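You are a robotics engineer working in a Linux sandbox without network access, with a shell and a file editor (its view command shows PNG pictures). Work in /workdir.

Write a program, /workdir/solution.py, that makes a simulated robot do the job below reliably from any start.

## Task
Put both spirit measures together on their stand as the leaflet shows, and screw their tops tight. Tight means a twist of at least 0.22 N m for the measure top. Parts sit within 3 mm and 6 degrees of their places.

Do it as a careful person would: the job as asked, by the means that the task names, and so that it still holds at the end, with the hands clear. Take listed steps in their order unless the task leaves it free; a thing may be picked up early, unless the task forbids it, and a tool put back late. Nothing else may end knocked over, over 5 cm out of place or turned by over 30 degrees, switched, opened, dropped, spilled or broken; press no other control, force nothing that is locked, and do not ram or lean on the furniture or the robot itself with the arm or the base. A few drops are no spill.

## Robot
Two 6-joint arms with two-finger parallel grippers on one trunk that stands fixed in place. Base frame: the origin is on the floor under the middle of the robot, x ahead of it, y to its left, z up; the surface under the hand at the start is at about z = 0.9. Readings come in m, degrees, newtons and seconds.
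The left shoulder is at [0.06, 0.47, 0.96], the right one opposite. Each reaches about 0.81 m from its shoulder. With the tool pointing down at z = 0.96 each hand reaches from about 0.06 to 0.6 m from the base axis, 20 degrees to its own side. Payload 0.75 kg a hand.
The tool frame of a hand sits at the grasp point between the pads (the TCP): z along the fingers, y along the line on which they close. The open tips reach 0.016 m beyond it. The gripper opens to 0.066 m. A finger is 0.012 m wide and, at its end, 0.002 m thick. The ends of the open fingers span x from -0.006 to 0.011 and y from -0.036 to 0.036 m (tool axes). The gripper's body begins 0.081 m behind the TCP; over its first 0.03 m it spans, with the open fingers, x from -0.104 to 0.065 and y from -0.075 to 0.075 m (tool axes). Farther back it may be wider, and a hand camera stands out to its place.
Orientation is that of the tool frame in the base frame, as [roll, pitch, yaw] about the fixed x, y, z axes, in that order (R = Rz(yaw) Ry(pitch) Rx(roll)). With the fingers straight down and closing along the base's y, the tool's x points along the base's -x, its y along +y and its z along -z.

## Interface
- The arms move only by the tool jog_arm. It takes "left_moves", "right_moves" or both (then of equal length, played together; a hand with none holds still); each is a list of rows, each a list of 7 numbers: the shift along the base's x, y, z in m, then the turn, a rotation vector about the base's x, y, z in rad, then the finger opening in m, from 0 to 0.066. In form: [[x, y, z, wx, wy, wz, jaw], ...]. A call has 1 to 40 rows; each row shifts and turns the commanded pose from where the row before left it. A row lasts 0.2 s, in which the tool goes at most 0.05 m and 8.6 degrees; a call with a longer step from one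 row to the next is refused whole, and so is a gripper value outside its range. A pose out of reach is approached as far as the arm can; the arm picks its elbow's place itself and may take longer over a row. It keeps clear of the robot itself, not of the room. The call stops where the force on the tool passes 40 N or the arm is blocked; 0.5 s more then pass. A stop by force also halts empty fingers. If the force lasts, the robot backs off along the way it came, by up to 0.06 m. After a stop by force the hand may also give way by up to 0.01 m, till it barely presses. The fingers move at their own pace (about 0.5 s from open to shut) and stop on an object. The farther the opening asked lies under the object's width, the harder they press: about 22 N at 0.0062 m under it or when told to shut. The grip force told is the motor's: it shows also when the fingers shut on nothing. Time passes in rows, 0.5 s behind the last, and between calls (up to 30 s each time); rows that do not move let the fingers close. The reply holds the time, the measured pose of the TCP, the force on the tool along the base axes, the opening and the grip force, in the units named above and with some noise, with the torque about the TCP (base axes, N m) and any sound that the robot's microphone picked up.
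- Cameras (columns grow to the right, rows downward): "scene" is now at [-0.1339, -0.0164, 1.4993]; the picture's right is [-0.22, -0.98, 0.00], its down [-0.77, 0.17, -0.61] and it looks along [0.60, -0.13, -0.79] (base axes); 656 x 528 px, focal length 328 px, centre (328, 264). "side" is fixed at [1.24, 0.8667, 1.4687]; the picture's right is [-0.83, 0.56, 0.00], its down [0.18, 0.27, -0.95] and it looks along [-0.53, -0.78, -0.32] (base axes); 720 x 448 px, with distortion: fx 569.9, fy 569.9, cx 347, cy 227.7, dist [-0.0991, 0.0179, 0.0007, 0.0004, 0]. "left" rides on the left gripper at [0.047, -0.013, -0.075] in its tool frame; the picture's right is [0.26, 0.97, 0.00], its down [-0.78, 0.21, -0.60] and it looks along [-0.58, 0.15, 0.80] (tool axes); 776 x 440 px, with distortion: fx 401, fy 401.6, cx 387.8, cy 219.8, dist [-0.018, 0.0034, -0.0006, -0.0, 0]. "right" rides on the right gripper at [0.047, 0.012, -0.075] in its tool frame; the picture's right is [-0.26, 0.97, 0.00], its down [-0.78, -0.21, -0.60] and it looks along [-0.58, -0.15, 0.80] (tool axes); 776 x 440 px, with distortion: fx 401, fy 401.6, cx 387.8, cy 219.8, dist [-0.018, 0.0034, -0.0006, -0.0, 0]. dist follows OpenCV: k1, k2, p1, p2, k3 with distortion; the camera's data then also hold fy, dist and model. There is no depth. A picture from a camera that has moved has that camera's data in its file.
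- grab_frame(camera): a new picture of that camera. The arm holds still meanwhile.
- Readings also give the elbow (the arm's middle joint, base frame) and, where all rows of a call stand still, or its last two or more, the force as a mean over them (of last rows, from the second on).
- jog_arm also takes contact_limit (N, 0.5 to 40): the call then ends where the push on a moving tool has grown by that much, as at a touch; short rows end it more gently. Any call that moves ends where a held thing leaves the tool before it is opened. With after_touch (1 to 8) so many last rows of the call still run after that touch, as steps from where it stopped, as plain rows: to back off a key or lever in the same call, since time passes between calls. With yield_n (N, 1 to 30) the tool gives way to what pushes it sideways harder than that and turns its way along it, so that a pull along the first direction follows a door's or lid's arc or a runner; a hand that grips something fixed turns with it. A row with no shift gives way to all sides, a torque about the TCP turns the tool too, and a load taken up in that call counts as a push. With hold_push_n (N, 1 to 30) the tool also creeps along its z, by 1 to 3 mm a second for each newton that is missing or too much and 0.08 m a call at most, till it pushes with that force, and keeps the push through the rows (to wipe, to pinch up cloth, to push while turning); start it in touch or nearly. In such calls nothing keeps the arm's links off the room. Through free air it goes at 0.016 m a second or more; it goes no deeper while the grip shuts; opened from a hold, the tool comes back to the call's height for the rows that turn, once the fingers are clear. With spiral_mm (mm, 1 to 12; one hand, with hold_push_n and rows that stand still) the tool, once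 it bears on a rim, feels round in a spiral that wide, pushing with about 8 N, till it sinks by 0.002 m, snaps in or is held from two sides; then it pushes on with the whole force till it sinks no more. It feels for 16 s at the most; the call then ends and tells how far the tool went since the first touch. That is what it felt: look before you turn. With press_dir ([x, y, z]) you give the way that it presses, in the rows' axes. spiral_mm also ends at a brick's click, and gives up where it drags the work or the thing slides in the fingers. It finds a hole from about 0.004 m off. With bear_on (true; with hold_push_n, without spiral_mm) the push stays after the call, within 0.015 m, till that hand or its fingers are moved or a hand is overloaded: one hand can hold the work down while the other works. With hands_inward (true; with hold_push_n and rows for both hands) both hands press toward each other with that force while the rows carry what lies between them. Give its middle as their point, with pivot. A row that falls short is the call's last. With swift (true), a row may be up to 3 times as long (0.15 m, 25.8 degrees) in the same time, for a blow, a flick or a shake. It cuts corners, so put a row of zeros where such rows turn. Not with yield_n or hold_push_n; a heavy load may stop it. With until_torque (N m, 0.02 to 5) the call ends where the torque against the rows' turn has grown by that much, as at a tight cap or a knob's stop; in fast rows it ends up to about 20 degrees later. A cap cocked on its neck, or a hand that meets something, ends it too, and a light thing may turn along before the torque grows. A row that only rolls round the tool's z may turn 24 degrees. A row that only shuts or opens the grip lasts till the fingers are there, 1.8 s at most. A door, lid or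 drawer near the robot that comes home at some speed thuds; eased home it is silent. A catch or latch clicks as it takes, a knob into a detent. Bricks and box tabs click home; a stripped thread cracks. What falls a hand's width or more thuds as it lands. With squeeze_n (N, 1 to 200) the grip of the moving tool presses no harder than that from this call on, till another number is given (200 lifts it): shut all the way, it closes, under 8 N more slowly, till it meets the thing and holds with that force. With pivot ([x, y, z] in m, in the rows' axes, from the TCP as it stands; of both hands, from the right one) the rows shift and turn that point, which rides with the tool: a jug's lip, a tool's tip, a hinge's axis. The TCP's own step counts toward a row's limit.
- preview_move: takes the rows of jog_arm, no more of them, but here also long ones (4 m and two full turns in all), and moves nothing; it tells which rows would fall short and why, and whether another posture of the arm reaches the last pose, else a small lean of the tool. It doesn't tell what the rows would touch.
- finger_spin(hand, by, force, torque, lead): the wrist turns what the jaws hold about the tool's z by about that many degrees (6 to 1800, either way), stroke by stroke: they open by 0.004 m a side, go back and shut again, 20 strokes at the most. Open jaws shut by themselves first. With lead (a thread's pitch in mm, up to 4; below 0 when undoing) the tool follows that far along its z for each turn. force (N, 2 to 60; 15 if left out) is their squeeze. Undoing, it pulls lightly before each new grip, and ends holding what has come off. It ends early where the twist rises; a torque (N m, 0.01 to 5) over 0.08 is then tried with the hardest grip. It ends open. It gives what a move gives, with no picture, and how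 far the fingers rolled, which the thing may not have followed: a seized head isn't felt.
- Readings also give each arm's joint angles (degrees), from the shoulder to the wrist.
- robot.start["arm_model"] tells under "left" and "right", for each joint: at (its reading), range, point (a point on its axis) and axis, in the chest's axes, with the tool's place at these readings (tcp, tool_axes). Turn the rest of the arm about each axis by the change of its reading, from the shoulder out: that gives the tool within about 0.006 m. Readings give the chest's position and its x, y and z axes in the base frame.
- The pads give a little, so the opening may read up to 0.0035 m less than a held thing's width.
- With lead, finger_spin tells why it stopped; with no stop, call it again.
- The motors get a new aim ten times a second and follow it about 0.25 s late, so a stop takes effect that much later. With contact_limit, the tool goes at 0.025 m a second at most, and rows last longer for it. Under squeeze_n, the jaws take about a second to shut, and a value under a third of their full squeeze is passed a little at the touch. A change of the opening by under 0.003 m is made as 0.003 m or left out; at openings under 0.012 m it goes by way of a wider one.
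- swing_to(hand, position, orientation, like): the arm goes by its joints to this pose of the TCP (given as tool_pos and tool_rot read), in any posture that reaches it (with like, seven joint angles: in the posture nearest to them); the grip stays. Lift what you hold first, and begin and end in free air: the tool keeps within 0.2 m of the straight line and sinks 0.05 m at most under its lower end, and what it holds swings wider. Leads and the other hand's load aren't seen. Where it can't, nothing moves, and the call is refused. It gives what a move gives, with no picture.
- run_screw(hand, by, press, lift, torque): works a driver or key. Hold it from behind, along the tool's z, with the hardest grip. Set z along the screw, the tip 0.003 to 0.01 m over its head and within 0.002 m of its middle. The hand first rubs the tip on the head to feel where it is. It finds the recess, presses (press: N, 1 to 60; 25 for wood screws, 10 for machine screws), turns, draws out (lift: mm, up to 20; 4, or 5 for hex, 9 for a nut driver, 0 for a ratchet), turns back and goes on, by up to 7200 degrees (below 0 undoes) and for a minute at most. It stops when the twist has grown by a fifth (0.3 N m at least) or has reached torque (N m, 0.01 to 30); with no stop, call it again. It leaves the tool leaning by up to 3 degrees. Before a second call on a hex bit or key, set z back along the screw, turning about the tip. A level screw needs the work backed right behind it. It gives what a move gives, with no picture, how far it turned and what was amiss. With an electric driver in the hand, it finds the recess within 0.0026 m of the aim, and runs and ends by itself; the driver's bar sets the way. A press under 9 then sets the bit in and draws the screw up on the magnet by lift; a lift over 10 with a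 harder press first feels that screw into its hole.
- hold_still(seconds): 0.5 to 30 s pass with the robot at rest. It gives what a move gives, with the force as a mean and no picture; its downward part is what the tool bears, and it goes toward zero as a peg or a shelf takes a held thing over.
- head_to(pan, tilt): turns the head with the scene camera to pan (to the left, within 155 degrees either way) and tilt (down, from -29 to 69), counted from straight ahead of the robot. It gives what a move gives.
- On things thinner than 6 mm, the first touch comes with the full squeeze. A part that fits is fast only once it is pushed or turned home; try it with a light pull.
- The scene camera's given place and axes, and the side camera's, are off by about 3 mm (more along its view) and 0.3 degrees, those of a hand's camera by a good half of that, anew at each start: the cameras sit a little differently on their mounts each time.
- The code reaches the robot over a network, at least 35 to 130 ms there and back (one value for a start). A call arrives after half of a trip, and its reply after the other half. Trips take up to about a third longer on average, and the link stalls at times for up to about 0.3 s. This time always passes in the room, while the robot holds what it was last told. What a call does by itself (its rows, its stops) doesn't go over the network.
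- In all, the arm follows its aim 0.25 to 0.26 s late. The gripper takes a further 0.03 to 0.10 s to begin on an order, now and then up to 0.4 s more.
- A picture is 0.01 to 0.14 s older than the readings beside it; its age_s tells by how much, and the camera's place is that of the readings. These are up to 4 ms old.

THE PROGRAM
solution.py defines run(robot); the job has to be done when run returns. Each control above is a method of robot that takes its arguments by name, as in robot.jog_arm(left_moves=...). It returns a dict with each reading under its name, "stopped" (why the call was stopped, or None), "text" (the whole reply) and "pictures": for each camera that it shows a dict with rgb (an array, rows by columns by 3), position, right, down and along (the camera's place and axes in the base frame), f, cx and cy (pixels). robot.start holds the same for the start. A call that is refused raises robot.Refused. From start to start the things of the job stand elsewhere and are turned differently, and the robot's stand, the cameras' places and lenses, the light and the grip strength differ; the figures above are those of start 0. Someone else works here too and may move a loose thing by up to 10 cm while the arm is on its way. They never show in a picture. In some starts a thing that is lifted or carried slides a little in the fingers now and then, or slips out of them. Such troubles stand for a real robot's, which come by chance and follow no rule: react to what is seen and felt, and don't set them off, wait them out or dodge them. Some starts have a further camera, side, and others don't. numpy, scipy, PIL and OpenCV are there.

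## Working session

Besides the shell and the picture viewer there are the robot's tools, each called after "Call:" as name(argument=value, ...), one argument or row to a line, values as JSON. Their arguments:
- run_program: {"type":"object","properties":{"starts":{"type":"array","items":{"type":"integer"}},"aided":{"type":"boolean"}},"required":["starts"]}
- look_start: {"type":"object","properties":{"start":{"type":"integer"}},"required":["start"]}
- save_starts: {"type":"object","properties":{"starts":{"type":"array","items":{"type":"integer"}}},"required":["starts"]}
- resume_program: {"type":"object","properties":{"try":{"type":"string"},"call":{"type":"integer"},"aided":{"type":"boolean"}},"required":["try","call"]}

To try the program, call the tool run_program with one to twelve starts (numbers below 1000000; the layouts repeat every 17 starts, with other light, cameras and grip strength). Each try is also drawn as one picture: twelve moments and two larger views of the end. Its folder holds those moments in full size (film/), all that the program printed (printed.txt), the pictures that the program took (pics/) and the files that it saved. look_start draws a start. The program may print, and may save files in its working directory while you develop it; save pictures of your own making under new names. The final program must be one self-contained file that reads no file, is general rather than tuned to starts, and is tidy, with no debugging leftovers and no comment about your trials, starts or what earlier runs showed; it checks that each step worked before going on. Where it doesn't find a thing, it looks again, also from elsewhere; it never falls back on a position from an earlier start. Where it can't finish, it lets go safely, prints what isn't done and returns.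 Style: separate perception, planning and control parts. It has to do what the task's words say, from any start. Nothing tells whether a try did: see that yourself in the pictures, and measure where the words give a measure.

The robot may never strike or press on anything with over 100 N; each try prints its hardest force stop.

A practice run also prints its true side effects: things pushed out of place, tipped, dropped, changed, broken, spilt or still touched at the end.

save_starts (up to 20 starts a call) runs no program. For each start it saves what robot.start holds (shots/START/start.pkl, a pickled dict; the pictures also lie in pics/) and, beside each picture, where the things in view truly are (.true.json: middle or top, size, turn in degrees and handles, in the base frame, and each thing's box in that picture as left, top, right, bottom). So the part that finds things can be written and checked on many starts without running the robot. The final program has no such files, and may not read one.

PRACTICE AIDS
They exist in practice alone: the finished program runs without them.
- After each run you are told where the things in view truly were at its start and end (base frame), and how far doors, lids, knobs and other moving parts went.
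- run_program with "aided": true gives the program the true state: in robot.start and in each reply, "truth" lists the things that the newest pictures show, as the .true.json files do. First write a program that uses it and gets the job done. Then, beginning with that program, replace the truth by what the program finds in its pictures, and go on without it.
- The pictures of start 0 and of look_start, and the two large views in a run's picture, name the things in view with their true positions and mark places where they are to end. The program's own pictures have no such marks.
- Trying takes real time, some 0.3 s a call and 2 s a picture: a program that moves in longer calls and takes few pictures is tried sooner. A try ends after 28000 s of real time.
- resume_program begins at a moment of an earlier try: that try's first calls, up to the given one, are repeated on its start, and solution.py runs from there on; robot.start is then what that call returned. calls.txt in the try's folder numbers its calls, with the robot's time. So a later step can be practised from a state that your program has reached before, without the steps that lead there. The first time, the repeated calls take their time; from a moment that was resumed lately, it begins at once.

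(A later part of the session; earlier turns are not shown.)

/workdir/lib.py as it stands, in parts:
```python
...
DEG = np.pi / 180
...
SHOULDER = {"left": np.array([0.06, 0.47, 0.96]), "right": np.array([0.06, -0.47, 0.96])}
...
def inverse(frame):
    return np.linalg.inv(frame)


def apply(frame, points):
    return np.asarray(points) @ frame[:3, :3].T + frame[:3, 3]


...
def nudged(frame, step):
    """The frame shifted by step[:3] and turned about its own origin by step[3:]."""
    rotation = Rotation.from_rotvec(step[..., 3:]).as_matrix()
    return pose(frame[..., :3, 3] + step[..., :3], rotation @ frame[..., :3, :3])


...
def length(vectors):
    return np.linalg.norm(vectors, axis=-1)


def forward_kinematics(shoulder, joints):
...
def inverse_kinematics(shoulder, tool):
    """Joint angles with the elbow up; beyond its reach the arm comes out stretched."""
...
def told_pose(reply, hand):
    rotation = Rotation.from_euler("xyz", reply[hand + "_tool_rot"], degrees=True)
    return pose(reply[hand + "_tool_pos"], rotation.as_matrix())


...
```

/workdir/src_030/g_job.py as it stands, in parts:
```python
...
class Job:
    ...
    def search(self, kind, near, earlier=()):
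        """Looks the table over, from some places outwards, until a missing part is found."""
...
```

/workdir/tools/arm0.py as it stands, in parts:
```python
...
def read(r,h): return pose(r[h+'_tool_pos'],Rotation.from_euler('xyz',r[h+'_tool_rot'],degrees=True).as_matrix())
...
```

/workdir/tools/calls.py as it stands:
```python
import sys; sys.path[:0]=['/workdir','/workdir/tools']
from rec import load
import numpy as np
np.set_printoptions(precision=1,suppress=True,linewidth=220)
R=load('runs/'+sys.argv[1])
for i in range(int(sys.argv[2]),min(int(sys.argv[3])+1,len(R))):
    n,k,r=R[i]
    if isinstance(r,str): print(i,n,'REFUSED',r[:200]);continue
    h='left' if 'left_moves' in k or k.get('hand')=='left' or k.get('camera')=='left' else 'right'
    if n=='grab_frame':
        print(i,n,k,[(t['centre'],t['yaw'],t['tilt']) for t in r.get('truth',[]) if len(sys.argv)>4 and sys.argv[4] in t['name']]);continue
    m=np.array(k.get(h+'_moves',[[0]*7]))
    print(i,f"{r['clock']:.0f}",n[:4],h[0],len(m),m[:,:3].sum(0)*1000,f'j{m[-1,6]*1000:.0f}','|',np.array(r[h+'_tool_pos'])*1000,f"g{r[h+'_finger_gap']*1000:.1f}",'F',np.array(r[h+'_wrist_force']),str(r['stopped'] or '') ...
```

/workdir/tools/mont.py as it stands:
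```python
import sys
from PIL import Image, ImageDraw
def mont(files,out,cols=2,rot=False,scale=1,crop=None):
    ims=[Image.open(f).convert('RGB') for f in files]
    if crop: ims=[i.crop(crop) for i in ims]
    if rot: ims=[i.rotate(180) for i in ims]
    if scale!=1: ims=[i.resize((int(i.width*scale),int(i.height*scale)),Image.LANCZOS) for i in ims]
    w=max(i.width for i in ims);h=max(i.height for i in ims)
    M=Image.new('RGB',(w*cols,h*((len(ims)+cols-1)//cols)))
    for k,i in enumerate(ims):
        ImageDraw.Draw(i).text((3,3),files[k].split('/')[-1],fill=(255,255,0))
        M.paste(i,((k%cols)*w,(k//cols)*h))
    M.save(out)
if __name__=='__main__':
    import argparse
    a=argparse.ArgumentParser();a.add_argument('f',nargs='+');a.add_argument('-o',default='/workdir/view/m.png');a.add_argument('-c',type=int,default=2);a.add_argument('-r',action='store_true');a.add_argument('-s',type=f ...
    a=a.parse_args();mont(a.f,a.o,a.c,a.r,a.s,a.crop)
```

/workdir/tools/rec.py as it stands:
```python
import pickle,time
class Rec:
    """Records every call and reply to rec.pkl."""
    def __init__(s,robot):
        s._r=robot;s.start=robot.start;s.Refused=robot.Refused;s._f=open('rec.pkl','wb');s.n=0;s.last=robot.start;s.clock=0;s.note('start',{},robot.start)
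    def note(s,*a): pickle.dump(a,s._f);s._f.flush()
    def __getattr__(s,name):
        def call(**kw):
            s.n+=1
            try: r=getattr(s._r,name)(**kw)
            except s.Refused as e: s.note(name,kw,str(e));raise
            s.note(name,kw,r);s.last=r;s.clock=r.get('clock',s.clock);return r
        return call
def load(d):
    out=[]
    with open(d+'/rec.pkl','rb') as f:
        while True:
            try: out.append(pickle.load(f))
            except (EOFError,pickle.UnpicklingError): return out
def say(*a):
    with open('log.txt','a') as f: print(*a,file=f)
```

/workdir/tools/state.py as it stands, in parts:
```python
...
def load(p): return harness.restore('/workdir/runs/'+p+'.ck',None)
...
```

```bash
cd /workdir; cat > /tmp/a.py <<'E'
import pickle,numpy as np
np.set_printoptions(precision=2,suppress=True,linewidth=200)
D=pickle.load(open('/tmp/leads.pkl','rb'))
for run,h in (('030_start138','right'),('030_start140','right'),('030_start134','left')):
    E=[]
    for d in D:
        if d['run']==run and d['h']==h:
            if d['special']: break
            E.append(d)
    E=[d for d in E[1:] if not np.abs(d['rows'][-2:,:6]).any()]
    print(run,len(E))
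    for name,f in (('pinv v',lambda J:np.linalg.pinv(J[:,:3])),('full',lambda J:np.linalg.inv(J)[:3]),('damp',lambda J:np.linalg.solve(J.T@J+np.eye(6)*.05**2,J.T)[:3]),('arm3',lambda J:np.c_[np.linalg.inv(J[:3,:3]),np.zeros((3,3))])):
        A=[];y=[]
        for d in E:
            P=f(d['J']);q=d['q'];L=d['c']-q
            feats=[P[:,j]*L[j] for j in range(6)]+[P[:,j]*g for j in (0,1,2,4) for g in (1,np.sin(q[1]),np.sin(q[1]+q[2]),np.sin(q[1]+q[2]+q[4]))]
            A.append(np.array(feats).T);y.append(d['W'][:3])
        A=np.vstack(A);y=np.concatenate(y);x=np.linalg.lstsq(A,y,rcond=None)[0];print('  ',name,'res',np.std(A@x-y).round(2),'of',y.std().round(2),x[:6])
for d in E[60:90]: print(d['i'],len(d['rows']),(d['path'][-1]-d['path'][0])[:5]*1000,'| lead',(d['c']-d['q'])[:5]*1000,d['W'])
E
python3 /tmp/a.py | cut -c1-190
```

```text
030_start138 161
   pinv v res 2.29 of 3.32 [ -95.83  -63.88 -152.57 -119.34 -107.76    0.  ]
   full res 2.62 of 3.32 [-17.49 -45.14  -7.35 -22.53   5.34  25.55]
   damp res 2.59 of 3.32 [-20.66 -51.94 -11.3  -21.16   3.32  24.86]
   arm3 res 2.73 of 3.32 [-12.77 -40.95 -16.42  -0.    -0.     0.  ]
030_start140 176
   pinv v res 2.23 of 3.37 [-105.26  -67.61 -171.79 -100.23 -109.48    0.  ]
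   full res 2.47 of 3.37 [-20.11 -54.03 -26.14 -22.16  -5.19  14.63]
   damp res 2.48 of 3.37 [-30.48 -58.46 -29.35 -29.15  -7.54  18.74]
   arm3 res 2.66 of 3.37 [-34.16 -44.59 -35.72  -0.     0.     0.  ]
030_start134 123
   pinv v res 2.46 of 4.25 [-114.28  -53.62 -168.23 -149.95 -119.25   -0.  ]
   full res 2.7 of 4.25 [-62.55 -52.52 -28.69 -61.52  28.53  51.4 ]
   damp res 2.66 of 4.25 [-74.87 -54.79 -38.58 -65.03  28.3   54.87]
   arm3 res 3.0 of 4.25 [-51.96 -33.49 -43.52   0.     0.     0.  ]
500 3 [ 19.87 -39.81   7.98 -47.24  11.07] | lead [ -7.51 -22.76   4.7   30.45   1.26] [ 3.3  -4.1  -2.   -0.08 -0.16 -0.01]
501 5 [ -9.71  44.92  16.38  28.96 -38.12] | lead [-10.43   9.07   7.38  42.38 -10.19] [-0.1   1.2   3.4   0.16  0.15 -0.01]
503 2 [0. 0. 0. 0. 0.] | lead [-10.5    6.9    1.89  35.31   1.47] [ 0.    2.9   1.4  -0.14 -0.04  0.  ]
508 8 [ 93.41 117.54 -94.11 -49.46 -48.21] | lead [ -5.08  -1.59 -15.55  20.87   0.82] [-3.5   7.6  -0.3   0.18  0.14  0.03]
509 4 [ 0.02  6.2  15.16  2.67 -9.23] | lead [-6.63  1.19 -2.41 23.32  0.47] [ 0.2  -0.5   2.3   0.16  0.13  0.  ]
510 2 [0. 0. 0. 0. 0.] | lead [-6.43  0.23 -1.77 19.62 -1.08] [ 0.8  -1.4   3.3   0.16  0.09  0.01]
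536 16 [ -448.1    -38.11   737.48   -78.37 -1120.7 ] | lead [-13.44  10.11   2.91  22.43  -5.74] [ 0.3   0.    3.3   0.05  0.21 -0.01]
538 7 [-101.6   235.32 -201.51   88.7   -91.05] | lead [-5.67  6.08 -8.48 21.59 -4.17] [-4.4   2.3  -0.5   0.11  0.15 -0.01]
540 8 [  39.71  102.57   92.78   13.26 -180.35] | lead [-5.83 12.28 -2.76 36.9  -5.06] [ 0.   -0.7   4.3   0.06  0.2   0.02]
541 3 [ -3.98 -39.74  15.35 -31.62  -3.12] | lead [ -9.68 -20.62  -2.44  28.59  -3.  ] [ 6.1  -3.7   0.3   0.13  0.18 -0.01]
542 4 [ -3.19  41.91   2.61  17.05 -14.06] | lead [-8.35  7.75 -0.16 33.42 -3.37] [-0.3   0.3   3.2   0.04  0.17  0.02]
544 2 [0. 0. 0. 0. 0.] | lead [-8.78  6.95 -3.5  35.92  9.08] [ 0.2   0.    4.7  -0.01  0.1   0.03]
549 8 [ 48.32 132.95 -89.14 -27.56 -44.39] | lead [ -0.94   1.79 -20.28  13.99   1.15] [-5.4   6.4  -0.5   0.22  0.15  0.01]
550 4 [ 0.03  5.15 16.96  3.4  -9.85] | lead [ -3.67   2.02 -10.05  25.28  13.68] [ 1.2  -2.    7.1   0.2   0.06  0.  ]
551 2 [0. 0. 0. 0. 0.] | lead [ -3.67   1.86 -10.45  25.28  14.23] [ 2.5  -3.4   2.1   0.18  0.08 -0.02]
818 18 [-858.34   63.87  170.25  -69.5  -483.59] | lead [-11.16  -1.22  15.83  14.57  -8.71] [-1.3   1.1   1.9   0.01 -0.02  0.02]
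834 20 [-299.16  328.57 -181.57 -501.86 -113.39] | lead [ -9.82 -12.63   9.9    7.68 -27.53] [-4.    2.4  -3.2  -0.01 -0.06  0.01]
842 20 [-598.28  461.76 -380.81 -153.11 -447.37] | lead [ -7.79   9.95 -17.68  10.02  -1.3 ] [-5.1   3.9  -3.3   0.16  0.12 -0.02]
848 21 [-611.96  690.42 -701.43  -48.28 -283.75] | lead [-8.77 -3.95 -3.8  14.8  -5.41] [-6.1   5.3  -4.8   0.08  0.17 -0.03]
854 18 [ -43.16  302.8  -161.24 -488.39  -80.89] | lead [ -8.98 -12.96  10.68   2.32 -20.53] [-5.3  -0.5  -4.4   0.02 -0.18  0.11]
866 17 [   8.93  238.56  -89.99 -398.62 -245.1 ] | lead [-10.83 -12.44  15.69   7.61 -26.57] [-5.5  -0.3  -4.5   0.05 -0.2   0.04]
874 20 [ 323.44  148.45    6.87 -565.99  -99.26] | lead [ -3.24 -11.87   8.23  -2.22 -19.11] [-3.6  -1.1  -4.2   0.09 -0.18  0.09]
876 21 [-717.9   296.99 -317.83  552.17 -394.61] | lead [-9.13  2.8  -9.86 17.7   8.66] [-6.1   2.6  -5.2  -0.11 -0.18 -0.03]
878 20 [ 696.88 -298.06  324.69 -357.02  151.05] | lead [ -6.06 -40.84  23.86  10.43 -24.16] [ 6.1   0.    1.7   0.07 -0.17  0.06]
880 7 [  53.82 -143.27  107.26   89.15  145.3 ] | lead [ -6.22 -38.56  22.33  10.48 -20.7 ] [ 5.9   0.6   2.9   0.01 -0.22  0.06]
882 5 [  66.23 -110.79   86.47   -6.87   72.14] | lead [ -2.84 -31.13  14.26   5.57 -15.26] [ 5.    0.7   2.2   0.08 -0.07  0.  ]
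884 21 [-569.16  463.82 -412.59  276.5  -333.26] | lead [-15.99   6.01 -13.62  17.92   4.14] [-5.4   1.4  -4.   -0.02  0.19  0.  ]
886 14 [ 244.84 -629.07  555.27  -73.67  294.29] | lead [-9.25 -3.64  6.76 13.61  0.15] [ 4.7  -0.7   3.2  -0.02 -0.19  0.01]
888 8 [  60.91   51.61  -41.95  -47.54 -287.5 ] | lead [-9.73 13.68  4.33 15.87 -6.47] [-0.6  -0.3   1.5  -0.05  0.22 -0.01]
890 11 [-105.03  -25.08  -24.55  108.45  321.76] | lead [-3.23 -1.43 -4.23 -1.82  8.3 ] [ 0.8   0.3  -2.8   0.   -0.22 -0.02]
```

```bash
cd /workdir; cat > /tmp/a.py <<'E'
import sys; sys.path[:0]=['/workdir']
import pickle,numpy as np
from lib import *
from scipy.optimize import least_squares
np.set_printoptions(precision=2,suppress=True,linewidth=200)
D=pickle.load(open('/tmp/leads.pkl','rb'))
for run,h in (('030_start138','right'),('030_start140','right'),('030_start134','left'),('030_start141','right')):
    E=[]
    for d in D:
        if d['run']==run and d['h']==h:
            if d['special']: break
            E.append(d)
    E=[d for d in E[1:] if not np.abs(d['rows'][-2:,:6]).any()]
    q=np.array([d['q'] for d in E]);C=forward_kinematics(SHOULDER[h],np.array([d['c'] for d in E]));J=np.array([d['J'] for d in E]);W=np.array([d['W'] for d in E])
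    def lead(o):
        c=C@nudged(np.eye(4),np.r_[0,0,0,o[3:]]);c[:,:3,3]+=o[:3];return inverse_kinematics(SHOULDER[h],c)-q
    o=least_squares(lambda o:(lead(o)[:,[0,3,5]]).ravel(),np.zeros(6)).x
    print(run,len(E),o*1000,'sd',lead(o).std(0)*1000,'mean',lead(o).mean(0)*1000)
    for name,f in (('pinv v',lambda J:np.linalg.pinv(J[:,:3])),('full',lambda J:np.linalg.inv(J)[:3]),('damp',lambda J:np.linalg.solve(J.T@J+np.eye(6)*.05**2,J.T)[:3])):
        P=np.array([f(j) for j in J])
        def res(o,ret=0):
            L=lead(o)
            A=np.stack([P[:,:,j]*L[:,j,None] for j in range(6)]+[P[:,:,j]*g[:,None] for j in (1,2,4) for g in (q[:,0]*0+1,np.sin(q[:,1]),np.sin(q[:,1]+q[:,2]))],-1).reshape(-1,15)
            x=np.linalg.lstsq(A,W[:,:3].ravel(),rcond=None)[0]
            return x if ret else A@x-W[:,:3].ravel()
        s=least_squares(res,o);print('  ',name,'res',s.fun.std().round(2),s.x*1000,res(s.x,1)[:6])
E
python3 /tmp/a.py | cut -c1-190
```

```text
030_start138 161 [ -1.27  -1.24   7.75 -14.86  -8.29  -0.9 ] sd [ 4.54 12.51  7.85  3.42  5.95  4.2 ] mean [  0.09 -10.54  -9.43   0.07   4.28   0.  ]
   pinv v res 2.12 [ -2.73  -2.09   5.77 -14.46 -12.58 158.36] [-106.06  -60.53 -221.14 -188.53 -117.07    0.  ]
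   full res 1.9 [ -3.89  -1.93   9.12 -17.53 -11.46   3.13] [-33.06 -70.34 -58.94  46.57  12.33  25.29]
   damp res 1.88 [ -3.79  -1.76   9.02 -17.78 -10.91   3.94] [-42.67 -79.62 -68.86  50.37  12.29  26.74]
030_start140 176 [ -0.39  -1.41   4.93 -12.51  -8.46   1.22] sd [ 5.18 12.04  7.97  3.75  6.73  5.18] mean [ 0.12 -5.56 -5.29  0.1  -1.48 -0.  ]
   pinv v res 2.08 [  0.09  -1.75   7.54  -6.02 -11.78 -30.21] [-110.24  -77.16 -203.46  -90.51 -138.61    0.  ]
   full res 2.17 [ -2.12  -3.02   7.48 -12.17  -8.23   0.1 ] [-28.32 -73.02 -51.02  -8.1   -7.38  20.66]
   damp res 2.14 [ -0.75  -2.04   7.48 -11.79  -9.51   0.36] [-52.57 -79.64 -55.76  -1.72 -13.14  20.15]
030_start134 123 [ 0.36  0.57  3.34 11.83 -8.99 -2.75] sd [ 8.89 12.31  9.75  6.11  7.11  5.7 ] mean [ -0.26  -2.46 -10.16  -0.14  -0.53  -0.  ]
   pinv v res 2.34 [ -0.09  -0.33   6.48  11.62  -6.02 225.96] [-106.97  -43.58 -204.89 -184.54 -130.32   -0.  ]
   full res 2.38 [-1.06  0.18  5.9  14.65 -7.12 -2.45] [-90.8  -59.34 -49.61 -67.38  59.28  58.15]
   damp res 2.35 [-0.66 -0.19  6.04 14.51 -7.12 -3.05] [-98.17 -62.98 -60.92 -58.39  57.67  57.79]
030_start141 181 [  0.45  -1.82   8.15 -15.7   -8.83  -0.94] sd [ 4.58 15.14  7.8   3.39  5.47  4.78] mean [-0.2  -9.41 -3.51  0.15 -2.38 -0.  ]
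   pinv v res 2.08 [   0.54   -2.06    6.83   -6.22  -16.67 -129.45] [-101.72  -67.91 -281.72  -92.87 -152.39    0.  ]
   full res 2.09 [  -1.1    -3.38    8.08  -18.98   -0.27 1212.37] [-34.78 -61.65 -70.51  44.3   15.89  -0.04]
   damp res 2.03 [ -0.78  -3.03   8.29 -14.27 -10.45 -10.4 ] [-48.6  -73.49 -82.08  42.39  12.49   3.76]
```

```bash
cd /workdir; cat > /tmp/a.py <<'E'
import pickle,numpy as np
np.set_printoptions(precision=1,suppress=True,linewidth=200)
D=pickle.load(open('/tmp/leads.pkl','rb'))
for j in (1,2):
  print('joint',j);G={}
  for h in('left','right'):
    E=[d for d in D if d['h']==h]
    for a,b in zip(E,E[1:]):
        if a['run']!=b['run'] or a['special'] or b['special'] or np.abs(b['rows'][-2:,:6]).any(): continue
        if np.abs(b['rows'][:,3:6].sum(0)).max()>.06 or np.linalg.norm(b['rows'][:,:3].sum(0))>.05: continue
        dc=(b['path'][-1,j]-b['path'][0,j])*1000;dm=(b['q'][j]-a['q'][j])*1000
        if abs(dm)<4: continue
        p=a['path'][:,j]*1000;dp=np.diff(p);dp=dp[np.abs(dp)>.01]
        if not len(dp): continue
        # last monotone run
        s=np.sign(dp[-1]);k=len(dp)
        while k and np.sign(dp[k-1])==s:k-=1
        run=abs(dp[k:].sum());speed=abs(dp[-1])
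        key=('rev' if s!=np.sign(dm) else 'same','up' if dm<0 else 'dn','run<30' if run<30 else 'run<100' if run<100 else 'long', 'fast' if speed>25 else 'slow')
        G.setdefault(key,[]).append((dc-dm)*np.sign(dm))
  for k in sorted(G):
      if len(G[k])>7: print(k,len(G[k]),np.percentile(G[k],[2,10,50,90,98]))
E
python3 /tmp/a.py | cut -c1-190
```

```text
joint 1
('rev', 'dn', 'long', 'slow') 10 [21.2 23.2 26.7 35.4 37.1]
('rev', 'dn', 'run<100', 'fast') 9 [13.8 16.3 23.6 29.1 31.3]
('rev', 'dn', 'run<30', 'slow') 39 [-6.9 -3.7  2.8 22.7 33.5]
('rev', 'up', 'long', 'fast') 17 [23.  25.7 31.3 40.8 42.6]
('rev', 'up', 'long', 'slow') 27 [21.8 25.7 32.8 36.3 38.7]
('rev', 'up', 'run<30', 'slow') 51 [-14.1 -11.5   0.3  20.5  32.9]
('same', 'dn', 'long', 'fast') 159 [-8.6 -3.4  1.8  7.3  9.9]
('same', 'dn', 'long', 'slow') 31 [-9.6 -5.  -0.4  6.5  8.3]
('same', 'dn', 'run<100', 'fast') 35 [-9.5 -3.2  1.9  8.1 10.9]
('same', 'dn', 'run<100', 'slow') 146 [-6.3 -3.4  0.5  5.1  8.9]
('same', 'dn', 'run<30', 'slow') 156 [-15.1  -5.4   0.8   8.1  29.6]
('same', 'up', 'long', 'slow') 13 [-12.1  -5.7  -4.   -2.1   2. ]
('same', 'up', 'run<100', 'fast') 9 [-17.5 -12.1  -0.9   7.7  12.8]
('same', 'up', 'run<100', 'slow') 13 [-24.4 -16.8  -1.7   1.3   2. ]
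('same', 'up', 'run<30', 'slow') 45 [-23.5 -10.3   6.3  34.1  37.8]
joint 2
('rev', 'dn', 'long', 'fast') 91 [-9.8  2.6 13.5 20.6 26.7]
('rev', 'dn', 'long', 'slow') 29 [-4.1  3.2 15.1 23.9 24.7]
('rev', 'dn', 'run<100', 'fast') 11 [ 4.4  9.2 13.  19.6 19.6]
('rev', 'dn', 'run<100', 'slow') 51 [-0.4  7.1 12.7 17.9 18.7]
('rev', 'dn', 'run<30', 'slow') 101 [-8.  -3.5  4.4 14.6 20.5]
('rev', 'up', 'long', 'slow') 13 [ 7.8  8.8 13.5 35.  92. ]
('same', 'dn', 'long', 'fast') 44 [-11.4  -9.5  -3.6   2.    4.4]
('same', 'dn', 'long', 'slow') 66 [-11.4  -7.7  -1.2   4.1  10.7]
('same', 'dn', 'run<100', 'fast') 26 [-8.2 -7.6 -4.2  2.   8.7]
('same', 'dn', 'run<100', 'slow') 221 [-10.6  -6.3  -0.8   4.3   8.5]
('same', 'dn', 'run<30', 'slow') 245 [-11.8  -6.4   2.2  15.   21. ]
('same', 'up', 'long', 'fast') 13 [-17.5 -14.5  -4.2  10.4  15.3]
('same', 'up', 'run<100', 'slow') 11 [-11.   -6.9  -0.2   5.    5.3]
('same', 'up', 'run<30', 'slow') 10 [-6.6 -3.7  2.6 28.4 45.5]
```

```bash
cd /workdir; cat > tools/held.py <<'E'
import re,glob,sys,numpy as np,collections
S=collections.defaultdict(list);n=0
for f in sorted(glob.glob('runs/%s_start*/log.txt'%sys.argv[1])):
    kind=None
    for l in open(f):
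        m=re.search(r'pick (.*) (left|right)',l)
        if m: kind=m[1];first=1
        m=re.search(r'held ([\d. ]+) \[(.*)\] gap',l)
        if m:
            a=np.array(m[2].split(),float);s=max(map(float,m[1].split()));S[kind].append(s);n+=1
            if abs(a[:3]).max()>2.5 or abs(a[3:5]).max()>5 or s<.3: print(f[14:17],kind,'first' if first else 'later',l.rstrip())
            first=0
print(n)
for k,v in S.items(): print(k,np.percentile(v,[0,5,50]).round(2))
E
python3 tools/held.py 030
```

```text
132 spring later  265   564   held 0.66 0.67 [ 1.5 -0.1  1.  -0.5 -5.3 -0.1] gap 18.4
132 spring first  299   627   held 0.53 0.66 [ 2.5 -0.1 -0.9  0.9 -8.2  0.2] gap 17.7
132 seal ring first  409   831   held 0.61 0.75 [ 2.7 -0.3 -1.1  0.  -3.6  0.1] gap 19.4
134 spring later  339   650   held 0.53 0.63 [ 4.  -0.3 -2.8  0.2 -4.7  0. ] gap 18.2
134 valve body first  383   733   held 0.65 0.73 [ 3.4 -0.1  0.7  0.4  0.   0. ] gap 40.1
135 spring later  156   338   held 0.55 0.64 [  1.5  -0.1   1.   -0.6 -12.3  -0.2] gap 17.9
136 seal ring first  256   503   held 0.64 0.76 [ 2.6 -0.4 -1.  -0.1 -2.4  0.6] gap 19.2
137 spring later  203   419   held 0.57 0.65 [  3.2   0.    0.2  -0.1 -11.2   0.1] gap 18.2
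137 spring first  245   506   held 0.57 0.66 [  4.4  -0.3  -2.2   0.  -11.9  -0.1] gap 17.8
137 valve body first  313   630   held 0.28 0.36 [ -1.6  -1.    6.7   0.8 -14.1   0.2] gap 37.6
138 spring first  147   305   held 0.60 0.70 [ 3.8  0.1 -1.1 -0.2 -6.2 -0. ] gap 18.2
139 push bar later  582  1208   held 0.23 0.27 [-0.8 -0.9 -1.6 -1.6  2.2 -0.3] gap 23.0
139 push bar later  587  1225   held 0.25 0.27 [-0.1 -0.  -0.1 -2.   3.  -3.7] gap 23.0
142 push bar later  212   458   held 0.41 0.69 [  4.4  -1.8   1.4  -0.8  -0.8 -16.9] gap 23.2
143 spring later  334   723   held 0.45 0.63 [ 0.4 -0.  -1.2  0.  10.5  0. ] gap 17.6
143 seal ring later  404   852   held 0.52 0.68 [ 1.9 -0.2 -5.   0.5  4.   0.7] gap 19.2
511
push bar [0.27 0.54 0.63]
tall chamber [0.37 0.49 0.58]
valve body [0.36 0.45 0.69]
spring [0.5  0.55 0.63]
seal ring [0.59 0.66 0.73]
plunger [0.57 0.58 0.64]
short chamber [0.42 0.44 0.52]
measure top [0.44 0.45 0.5 ]
cork collar [0.59 0.63 0.72]
```

```bash
cd /workdir; awk '$1>=305 && $1<=392' runs/030_start137/log.txt | cut -c1-170; awk '$1>=425 && $1<=450' runs/030_start134/log.txt | cut -c1-170
```

```text
 306   622   see 1.01 (0.59) [-0.7  0.3  1.4] 
 308   624   see 0.99 (0.54) [-0.9  0.8  1.9] 
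 313   630   held 0.28 0.36 [ -1.6  -1.    6.7   0.8 -14.1   0.2] gap 37.6
 315   636   held 0.42 0.44 [ 0.2  0.  -0.1 -0.1 -2.   0. ] gap 37.6
 315   636   stand 2mm sup 0.66 share 0.18 off 0.4 yaw 0.1
 323   646   rim 152 [-0.8  0.8  5. ] -> [ 0.   1.1 -5.3]
 324   648 !! stop stopped in row 7 (right hand): the force on the tool passed its limit at 47 N (the readings are from
 324   648 !! Setback put_on stopped in row 7 (right hand): the force on the tool passed its limit at 47 N (the readings are from after the stop); the commanded pose is n
 324   648   draw back
 328   652   held 0.45 0.46 [ 0.5 -0.1  0.2  0.  -1.6  0. ] gap 37.4
 328   652   stand 2mm sup 0.63 share 0.19 off 1.3 yaw -0.7
 334   660   rim 152 [-0.   0.6 -1.4] -> [-0.1  0.6 -5.8]
 336   665   let go [ 1.8  0.2 58.2] gap 31.1
 340   673   stand 2mm sup 0.76 share 0.87 off 0.1 yaw 0.1
 340   673   seat 1.06 [-0.1  0.1  0.5  0.5  0.  -0. ] [([0.375, -0.208, 0.966], -126.0, 0)]
 340   673 == seal ring 25 ml
 340   673 pick seal ring right [ 525.3 -377.9] [81.5 10. ]
 342   683   see 1.11 [-1.2  0.2  0.9] 
 344   685   see 0.97 [-0.8 -0.1  1.4] 
 349   692 !! Setback pick_up the fingers have missed the part
 349   692   draw back
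 351   697 pick seal ring right [ 524.4 -377.6] [81.4 10. ]
 353   699   see 1.09 [ 0.4 -0.1  0.8] 
 355   701   see 0.97 [ 0.4 -0.5  1.1] 
 363   712   held 0.80 0.81 [-0.4 -0.2 -0.4  0.1 -2.1  0.7] gap 19.4
 365   720   held 0.76 0.76 [ 0.1  0.  -0.2 -0.  -0.3 -0. ] gap 19.4
 365   720   stand 2mm sup 0.65 share 0.45 off 0.6 yaw 0.1
 373   731   rim 79 [-0.4  0.2  3.7] -> [-0.8  0.7 -5.5]
 374   732   let go [-0.3  0.9 67.5] gap 41.2
 378   739   stand 2mm sup 0.77 share 1.00 off 0.2 yaw 0.0
 378   739   seat 1.06 [ 0.3 -0.3 -0.2 -0.3 -0.3  0. ] [([0.375, -0.104, 0.969], -132.0, 0)]
 378   739 == seal ring 50 ml
 378   739 pick seal ring right [ 528.8 -453. ] [-89.1  10. ]
 380   746   see 1.02 [-0.6 -0.6  1.1] 
 382   748   see 0.99 [-0.6  0.3  1.2] 
 387   756 !! Setback pick_up the fingers have missed the part
 387   756   draw back
 389   760 pick seal ring right [ 528.3 -453.3] [-89.3  20. ]
 391   762   see 1.02 [-1.7  0.2  1.1] 
 426   809   held 0.76 0.78 [ 0.7 -0.5  0.4 -0.2 -2.   0.1] gap 19.4
 428   814   held 0.79 0.81 [ 0.2  0.  -0.3 -0.1 -0.2  0.1] gap 19.4
 428   814   stand 2mm sup 0.74 share 0.30 off 0.6 yaw 0.3
 432   821   rim 79 [-0.1  0.2  6.5] -> [ 1.2 -1.  -4.2]
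 434   824   let go [ 1.4 -2.4 73.1] gap 41.3
 438   830   stand 2mm sup 0.73 share 0.97 off 1.0 yaw -0.1
 438   830   seat 1.03 [ 0.3  0.7 -0.1 -0.2  0.4  0. ] [([0.369, -0.239, 0.969], -143.0, 0)]
 438   830 == seal ring 50 ml
 438   830 pick seal ring right [ 496.7 -441. ] [70.4 10. ]
 440   835   see 1.08 [-1.6 -0.6  0.9] 
 442   837   see 0.93 [-0.9 -0.7  1.3] 
 448   846 !! Setback pick_up the fingers have missed the part
 448   846   draw back
 450   850 pick seal ring right [ 495.6 -441.1] [70.4 10. ]
```

```bash
cd /workdir; python3 tools/calls.py 030_start137 308 314 body | cut -c1-170;python3 tools/calls.py 030_start137 344 350 ring | cut -c1-170; python3 tools/calls.py 030_start137 355 362 | cut -c1-170; python3 tools/calls.py 030_start134 378 384 body | cut -c1-170;  python3 tools/mont.py runs/030_start137/o0308_see.jpg runs/030_start137/o0313_held.jpg runs/030_start137/o0315_held.jpg runs/030_start134/o0383_held.jpg -o /tmp/m.png; grep -h -B3 'let go' runs/030_start1*/log.txt | grep -A3 'held.*gap 3[2-9]\.' | grep -c held;  grep -h 'held.*gap' runs/030_start1*/log.txt | awk '{print int($NF)}' | sort -n | uniq -c | tr '\n' ';'
```

```text
308 grab_frame {'camera': 'right'} [([0.511, -0.578, 0.913], 144.0, 0), ([0.375, -0.104, 0.966], -21.0, 0)]
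309 626 jog_ r 6 [ -2.3   3.1 -35.1] j55 | [ 513.3 -576.   937.9] g55.3 F [ 0.  -0.8  2.6] 
310 627 jog_ r 5 [-1.4 -2.4 -6.8] j55 | [ 512.7 -576.3  932.1] g55.3 F [1.6 0.5 3. ] 
311 629 jog_ r 2 [0. 0. 0.] j0 | [ 511.8 -577.3  930.5] g37.6 F [0.2 0.2 5.1] 
312 630 jog_ r 4 [ 2.1 -0.1 52.6] j0 | [ 511.  -578.1  964.6] g37.6 F [-0.5 -0.7 -5.7] 
313 grab_frame {'camera': 'right'} [([0.507, -0.581, 0.949], 153.0, 11), ([0.375, -0.104, 0.966], -21.0, 0)]
314 636 jog_ r 23 [-191.6  319.7  119.6] j0 | [ 324.7 -258.9 1091.5] g37.6 F [-0.2 -0.3 -4.3] 
344 grab_frame {'camera': 'right'} [([0.375, -0.103, 0.943], -38.0, 0), ([0.516, -0.387, 0.915], -88.0, 0), ([0.375, -0.208, 0.943], -12.0, 0), ([0.519, -0.462, 0.915], -
345 686 jog_ r 4 [  2.3  -2.5 -14.8] j64 | [ 515.7 -386.5  930.5] g66.1 F [2.3 0.4 3. ] 
346 688 jog_ r 4 [-0.8  3.2 -5.3] j64 | [ 516.5 -385.8  924.3] g66.1 F [ 0.9 -0.3  2.3] 
347 690 jog_ r 2 [0. 0. 0.] j0 | [ 516.2 -384.9  923.4] g49.1 F [-0.1 -0.3  4.9] 
348 691 jog_ r 5 [0. 0. 0.] j0 | [ 516.2 -384.9  923.4] g49.1 F [-0.2 -0.6  5.1] 
349 692 jog_ r 2 [0. 0. 0.] j64 | [ 516.1 -385.   923.1] g64.1 F [-0.3 -0.1  0.5] 
350 693 jog_ r 2 [0. 0. 0.] j64 | [ 516.  -385.   922.9] g64.1 F [-1.5 -0.7  1.5] 
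355 grab_frame {'camera': 'right'} []
356 703 jog_ r 4 [  3.4  -5.3 -12.7] j64 | [ 515.4 -386.7  930.7] g64.1 F [-1.9 -0.2  1.2] 
357 704 jog_ r 4 [-0.1  3.  -5.5] j64 | [ 517.6 -385.1  927.2] g64.1 F [ 0.8 -0.3  1.9] 
358 705 jog_ r 2 [-3.  -0.8  0. ] j64 | [ 514.7 -385.3  925.8] g64.1 F [-1.8 -0.3  1.5] 
359 706 jog_ r 2 [ 2.3 -0.3 -0.1] j64 | [ 515.7 -385.9  925.1] g64.1 F [0.4 0.2 1.7] 
360 709 jog_ r 2 [0. 0. 0.] j0 | [ 515.9 -386.5  924.2] g19.4 F [-2.6 -1.3  0. ] 
361 710 jog_ r 5 [0. 0. 0.] j0 | [ 515.8 -386.5  924. ] g19.4 F [-2.8 -0.2 -0.5] 
362 712 jog_ r 4 [ 2.3  0.1 52.4] j0 | [ 516.1 -386.3  957.9] g19.4 F [-0.7  1.  -4. ] 
378 727 jog_ r 6 [  3.5  -2.2 -36. ] j55 | [327.   83.3 935.7] g54.0 F [1.1 3.4 3.4] 
379 729 jog_ r 5 [ 1.   0.1 -6.2] j55 | [329.4  84.1 929.4] g54.0 F [1.4 1.5 3.2] 
380 730 jog_ r 2 [-2.6 -1.3 -1.3] j55 | [326.9  83.2 925.8] g54.0 F [1.6 3.9 3.1] 
381 731 jog_ r 2 [0. 0. 0.] j0 | [326.4  82.8 925.1] g40.1 F [2.  3.8 3.6] 
382 733 jog_ r 4 [ 2.1  1.7 58.3] j0 | [327.1  82.1 953.4] g40.1 F [ 0.1 -1.3 -5.4] 
383 grab_frame {'camera': 'right'} [([0.488, -0.133, 0.913], -33.0, 0), ([0.329, 0.089, 0.942], -153.0, 1)]
384 739 jog_ r 27 [ -29.7 -382.1   95.1] j0 | [ 303.6 -294.5 1081. ] g40.1 F [4.9 4.3 2.4] 
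36
     44 12;     41 13;     23 17;     54 18;     44 19;      8 22;     89 23;     29 24;     27 31;     17 32;      1 36;      4 37;     32 39;     38 40;     26 42;     16 43;     18 44;
```

View /tmp/m.png

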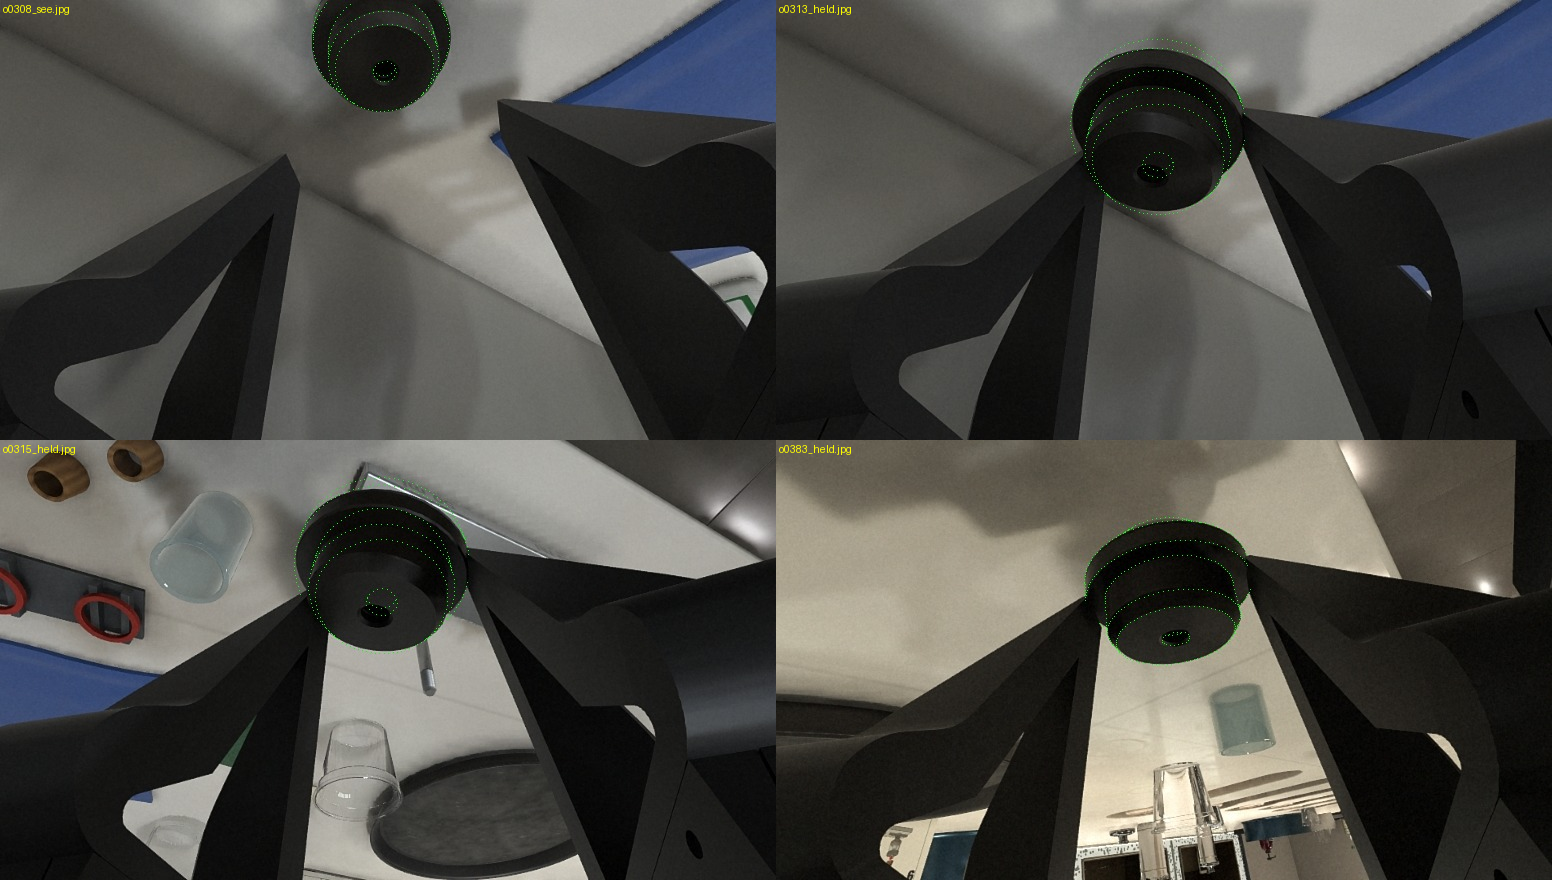

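```bash
cd /workdir; awk '$1>=392 && $1<=446' runs/030_start143/log.txt | cut -c1-150;  awk '$1>=196 && $1<=235' runs/030_start142/log.txt | cut -c1-150; awk '$1>=45 && $1<=80' runs/030_start132/log.txt | cut -c1-150; grep -l "left the tool\|gone from" runs/02[89]*/log.txt
```

```text
 392   826   stand 2mm sup 0.57 share 0.99 off 0.9 yaw 0.0
 392   826   stand 10mm sup 0.58 share 0.99 off 0.9 yaw 0.0
 392   826   seat 0.82 [-0.3 -0.   1.   0.4  1.4  0. ] [([0.327, -0.188, 0.966], 41.0, 0)]
 392   826 == seal ring 25 ml
 392   826 pick seal ring right [ 485.6 -509.2] [-77.6  10. ]
 394   833   see 0.90 [ 0.8  0.2 -0.2] 
 396   835   see 0.90 [ 0.4 -0.2 -0.5] 
 402   844   held 0.62 0.65 [-0.3  0.1 -1.1 -0.1 -1.5 -0.1] gap 19.2
 404   852   held 0.52 0.68 [ 1.9 -0.2 -5.   0.5  4.   0.7] gap 19.2
 404   852   stand 2mm sup 0.64 share 0.22 off 1.4 yaw -0.5
 412   865   rim 79 [ 0.8 -0.7  0.5] -> [-1.9  0.6 -4.9]
 413   866   let go [-1.9  1.5 69.8] gap 41.2
 417   873   stand 2mm sup 0.64 share 0.90 off 0.6 yaw -0.1
 417   873   seat 0.98 [ 0.   0.2  0.4 -0.6 -0.4  0. ] [([0.356, -0.088, 0.969], 52.0, 0)]
 417   873 == seal ring 50 ml
 417   873 pick seal ring right [ 477.1 -435.4] [-87.6  10. ]
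 419   879   see 0.84 [-0.3  1.1  0.5] 
 421   882   see 0.86 [0.2 0.3 0.1] 
 424   887 !! stop stopped in row 2 (right hand): the held thing left the tool; the commanded pose is now the measured 
 427   890   held 0.59 0.58 [ 0.6  0.2 -0.3 -0.  -1.2  0.3] gap 19.2
 429   896   held 0.59 0.67 [ 1.7 -0.2 -2.3 -0.1 -1.8  0.3] gap 19.2
 429   896   stand 2mm sup 0.67 share 0.22 off 0.9 yaw 0.0
 432   903   rim 79 [ 0.2 -0.2  8.9] -> [ 0.5  0.5 -7.9]
 433   904   let go [ 0.1  0.7 68.6] gap 41.2
 437   909   stand 2mm sup 0.61 share 0.98 off 0.5 yaw 0.0
 437   909   seat 0.93 [ 0.7  0.4 -0.4 -0.8 -0.4  0. ] [([0.326, -0.189, 0.969], 47.0, 0)]
 437   909 == plunger 25 ml
 437   909 pick plunger left [386.2 241.1] [ 0. 35.]
 440   918   see 0.83 (0.52) [ 0.1 -0.1 -0.2] 
 442   923   see 0.82 (0.37) [-0.2 -0.1 -0.1] 
 201   426   rim 152 [-0.2 -0.6  2.2] -> [  2.1  -3.  -11.8]
 209   448   ~ 12s dz 0.2 None ['the right tool went since the first touch: [0.0013, -0.0071, 0.0001]']
 209   448   rim 52 [-1.7  0.4  7.5] -> [ 6.3  0.3 -0. ]
 212   458   held 0.41 0.69 [  4.4  -1.8   1.4  -0.8  -0.8 -16.9] gap 23.2
 214   461   let go z 1.0 gap 23.1
 216   464   down [ 419.6 -251.6]
 218   469   stand 2mm sup 0.76 share 0.96 off 1.5 yaw -0.3
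 218   469 !! Setback put_on the part could not be put on as it was held
 218   469   draw back
 220   472 pick push bar right [ 419.6 -251.6] [41.4 30. ]
 222   476   see 0.96 (0.36) (0.23) [-1.6 -1.   0.1] 
 224   479   see 0.96 (0.22) (0.19) [-0.4 -0.6  0.8] 
 229   487   held 0.52 0.59 [ 0.5 -0.4  0.6  0.8  0.2 -2.5] gap 23.3
 231   491   held 0.57 0.58 [ 0.1  0.  -0.1 -0.6 -0.8  1.3] gap 23.3
 231   491   stand 2mm sup 0.82 share 0.41 off 0.7 yaw -0.0
  45   127   held 0.62 0.67 [-0.  -0.1  0.7  0.  -0.8 -0.5] gap 24.1
  47   130   held 0.61 0.61 [-0.4 -0.2  0.3 -0.2  0.4  0.2] gap 24.1
  47   130   stand 2mm sup 0.70 share 0.23 off 4.8 yaw 0.6
  51   137   rim 126 [ 0.  -0.2  1.7] -> [-0.  -0.3 -9. ]
  56   148   ~ 4s dz -8.4 stopped in row 2 (left hand): it sank and bears again, or is held from two sides; the commanded pose is now th ['the left to
  56   148   rim 52 [-0.2  0.5  5.4] -> [ 0.1  2.2 -9.8]
  57   150   let go [ 0.   1.9 23.7] gap 23.6
  61   156   stand 2mm sup 0.76 share 0.93 off 2.9 yaw -0.0
  61   156   seat 1.15 [-0.8 -0.1 -1.2  0.4  0.8 10.4] [([0.409, 0.145, 0.928], -78.0, 0)]
  63   159   stand 2mm sup 0.83 share 0.82 off 1.4 yaw 0.1
  63   159   seat 1.13 [-0.5 -0.3 -1.2  0.6  0.2 10. ] [([0.409, 0.145, 0.928], -78.0, 0)]
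  63   159 !! Setback advance the part is not on its seat
  63   159   draw back
  65   161 pick push bar left [416.7 144.8] [ 0.2 35. ]
  67   165   see 0.99 (0.39) (0.49) [0.4 1.3 1.2] 
  69   167   see 0.92 (0.27) (0.32) [-0.   1.6  1.5] 
  77   178   held 0.60 0.60 [ 0.1  0.1  0.7 -1.   1.   3.1] gap 23.1
  79   182   held 0.62 0.62 [-0.8 -0.8 -2.4 -0.2  0.9 -0.2] gap 23.1
  79   182   stand 2mm sup 0.70 share 0.44 off 2.9 yaw 0.3
runs/028_start102/log.txt
runs/028_start105/log.txt
runs/028_start108/log.txt
runs/028_start111/log.txt
```

```bash
cd /workdir; grep -h "left the tool\|gone from" runs/028*/log.txt | cut -c1-130; for s in 132 133 134 135 136 137 138 140 141 142 143; do python3 - <<E
import sys; sys.path[:0]=['/workdir','/workdir/tools']
from rec import load
R=load('runs/030_start$s');last={}
out=[]
for i,(n,k,r) in enumerate(R):
    if isinstance(r,str) or n!='grab_frame': continue
    T=r.get('truth',[]);st=[t for t in T if 'stand' in t['name']]
    if not st: continue
    y=st[0]['yaw']
    b=[round((t['yaw']-y+90)%180-90) for t in sorted(T,key=lambda t:t['centre'][1]) if t['name']=='push bar' and abs(t['centre'][2]-.928)<.003]
    if len(b)==2 and (not out or max(abs(b[0]-out[-1][1][0]),abs(b[1]-out[-1][1][1]))>1): out.append((i,b))
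    if len(b)==2: fin=(i,b)
print($s,out,fin)
E
done
```

```text
  81   186 !! Setback pick_up stopped in row 4 (right hand): the held thing left the tool; the commanded pose is now the measured 
 163   341 !! Setback drag stopped in row 6 (right hand): the held thing left the tool; the commanded pose is now the measured one
 215   457 !! Setback drag stopped in row 7 (right hand): the held thing left the tool; the commanded pose is now the measured one
  78   193 !! Setback drag stopped in row 7 (right hand): the held thing left the tool; the commanded pose is now the measured one
  89   208 !! Setback drag stopped in row 13 (right hand): the held thing left the tool; the commanded pose is now the measured on
 147   301 !! Setback drag stopped in row 10 (right hand): the held thing left the tool; the commanded pose is now the measured on
132 [(236, [0, -5])] (710, [1, -5])
133 [(128, [0, -1])] (535, [1, 0])
134 [(246, [0, 0])] (1070, [-1, 0])
135 [(143, [-2, -2])] (1613, [-2, -1])
136 [(148, [3, -4])] (521, [3, -3])
137 [(165, [1, -1])] (682, [1, -1])
138 [(138, [1, -2])] (555, [2, -1])
140 [(140, [0, -2])] (609, [0, -2])
141 [(116, [2, -1])] (619, [1, -1])
142 [(247, [1, -3])] (671, [1, -3])
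143 [(259, [-3, 86]), (275, [-2, -3])] (1779, [-1, -3])
```

```bash
cd /workdir; for s in 132 133 134 135 136 137 138 140 141 142 143; do echo -n "$s "; awk '/== push bar/{p=1} /== spring/{p=0} p&&/ seat [0-9]/' runs/030_start$s/log.txt | python3 -c "
import sys,re;sys.path[:0]=['/workdir/tools']
from rec import load
R=load('runs/030_start$s')
for l in sys.stdin:
    n=int(l.split()[0]);m=re.search(r'seat ([\d.]+) \[(.*?)\] \[\(\[.*?\], ([-\d.]+)',l)
    y=[t['yaw'] for t in R[n][2]['truth'] if 'stand' in t['name']][0]
    if m: print(n,'fit',m[2].split()[-1],'true',(float(m[3])-y+90)%180-90,end=' | ')
print()"; done; awk '$1>=70 && $1<=84' runs/028_start102/log.txt | cut -c1-140
```

```text
132 61 fit 10.4 true 10.0 | 63 fit 10. true 10.0 | 96 fit -2.8 true -2.0 | 236 fit 0. true 0.0 | 
133 55 fit 0.2 true -1.0 | 128 fit -0.3 true 0.0 | 
134 70 fit -0.8 true -2.0 | 246 fit -1.7 true 0.0 | 
135 62 fit -0.2 true -1.0 | 143 fit -2.8 true -2.0 | 
136 59 fit -1.2 true -2.0 | 148 fit 2.8 true 3.0 | 
137 61 fit 0.1 true 0.0 | 165 fit -0.2 true 1.0 | 
138 65 fit -0.6 true -1.0 | 138 fit 0.7 true 1.0 | 
140 55 fit -0.1 true 0.0 | 140 fit -1.2 true 0.0 | 
141 53 fit -0.8 true -1.0 | 116 fit 1.1 true 2.0 | 
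142 58 fit -1. true -1.0 | 247 fit 1.6 true 1.0 | 
143 189 fit -1.3 true -2.0 | 275 fit -2.1 true -2.0 | 
  71   171   down [ 250.6 -180.1]
  71   171 pick measure top right [ 324.1 -195.8] [ 0. 10.]
  73   174   see 0.78 [-0.8 -0.7  0.9] 
  81   186 !! Setback pick_up stopped in row 4 (right hand): the held thing left the tool; the commanded pose is now the measured one
  81   186   draw back
  83   190 ?? search measure top
```

```bash
cd /workdir; cat > /tmp/a.py <<'E'
import sys,re;sys.path[:0]=['/workdir','/workdir/tools']
from rec import load
from lib import *
np.set_printoptions(precision=1,suppress=True)
for s,ns,name in ((132,(263,265,299,301),'spring'),(134,(337,339),'spring'),(135,(154,156),'spring'),(137,(201,203,245,247),'spring'),(138,(147,149),'spring'),(143,(332,334),'spring'),(143,(402,404,427,429),'seal ring')):
    R=load(f'runs/030_start{s}');L=open(f'runs/030_start{s}/log.txt').read().split('\n')
    for n in ns:
        nm,k,r=R[n]
        if nm!='grab_frame': print(s,n,'-');continue
        h=k['camera'];T=told_pose(R[n-1][2],h)
        t=[(apply(inverse(T),t['centre'])*1000,t['tilt']) for t in r['truth'] if t['name']==name and length(t['centre']-T[:3,3])<.04]
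        print(s,n,t,'tool tilt',round(np.arccos(-T[2,2])/DEG),[l[12:] for l in L if l.startswith(f'{n:4d}') and 'held' in l])
E
python3 /tmp/a.py
```

```text
132 263 [(array([-0.3,  5.5,  7.9]), 1)] tool tilt 8 [' held 0.65 0.66 [ 0.5  0.2  0.2 -0.6 -3.8 -0. ] gap 18.4']
132 265 [(array([0.4, 3. , 7.8]), 3)] tool tilt 6 [' held 0.66 0.67 [ 1.5 -0.1  1.  -0.5 -5.3 -0.1] gap 18.4']
132 299 [(array([-2. , -0.9, 10.5]), 0)] tool tilt 10 [' held 0.53 0.66 [ 2.5 -0.1 -0.9  0.9 -8.2  0.2] gap 17.7']
132 301 [(array([-3.8, -2.8, 12.8]), 8)] tool tilt 6 [' held 0.65 0.65 [-0.1  0.1  0.   0.2 -0.2  0. ] gap 17.7']
134 337 [(array([ 4.8,  0.7, 13.1]), 1)] tool tilt 30 [' held 0.48 0.50 [ 0.6  0.1  1.   0.1 -0.4  0. ] gap 18.2']
134 339 [(array([ 5.9,  0.6, 14.5]), 0)] tool tilt 31 [' held 0.53 0.63 [ 4.  -0.3 -2.8  0.2 -4.7  0. ] gap 18.2']
135 154 [(array([ 7.8, -2.4, 12. ]), 0)] tool tilt 11 [' held 0.54 0.62 [ 0.1  0.3 -0.5  0.3  1.7  0. ] gap 17.9']
135 156 [(array([ 7.3,  0.7, 12.5]), 3)] tool tilt 14 [' held 0.55 0.64 [  1.5  -0.1   1.   -0.6 -12.3  -0.2] gap 17.9']
137 201 [(array([ 1.4,  5.7, 10.6]), 1)] tool tilt 11 [' held 0.55 0.61 [ 0.  -0.5 -0.5  0.7 -1.4  0. ] gap 18.2']
137 203 [(array([ 0.9,  5.7, 11.2]), 1)] tool tilt 11 [' held 0.57 0.65 [  3.2   0.    0.2  -0.1 -11.2   0.1] gap 18.2']
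137 245 [(array([-0.7,  4. , 11.4]), 1)] tool tilt 11 [' held 0.57 0.66 [  4.4  -0.3  -2.2   0.  -11.9  -0.1] gap 17.8']
137 247 [(array([-0.5,  7. , 10.6]), 12)] tool tilt 3 [' held 0.64 0.63 [ 0.4 -0.   0.2  0.1 -1.  -0. ] gap 17.8']
138 147 [(array([ 4.1, -4.6,  9.9]), 1)] tool tilt 11 [' held 0.60 0.70 [ 3.8  0.1 -1.1 -0.2 -6.2 -0. ] gap 18.2']
138 149 [(array([ 2.4, -5.4,  9.1]), 5)] tool tilt 6 [' held 0.73 0.75 [-0.2 -0.1 -0.  -0.2 -2.7 -0. ] gap 18.2']
143 332 [(array([-1.6,  8.4, 10.2]), 0)] tool tilt 28 [' held 0.55 0.59 [1.4 0.4 1.3 0.  0.9 0. ] gap 17.6']
143 334 [(array([-2.1, -0.4, 11. ]), 14)] tool tilt 15 [' held 0.45 0.63 [ 0.4 -0.  -1.2  0.  10.5  0. ] gap 17.6']
143 402 [(array([0.7, 1.1, 7.2]), 0)] tool tilt 7 [' held 0.62 0.65 [-0.3  0.1 -1.1 -0.1 -1.5 -0.1] gap 19.2']
143 404 [(array([-1.4,  2.2, 11.5]), 4)] tool tilt 8 [' held 0.52 0.68 [ 1.9 -0.2 -5.   0.5  4.   0.7] gap 19.2']
143 427 [(array([2.1, 1.1, 7.7]), 1)] tool tilt 8 [' held 0.59 0.58 [ 0.6  0.2 -0.3 -0.  -1.2  0.3] gap 19.2']
143 429 [(array([-1.1,  0.3,  9.9]), 2)] tool tilt 9 [' held 0.59 0.67 [ 1.7 -0.2 -2.3 -0.1 -1.8  0.3] gap 19.2']
```

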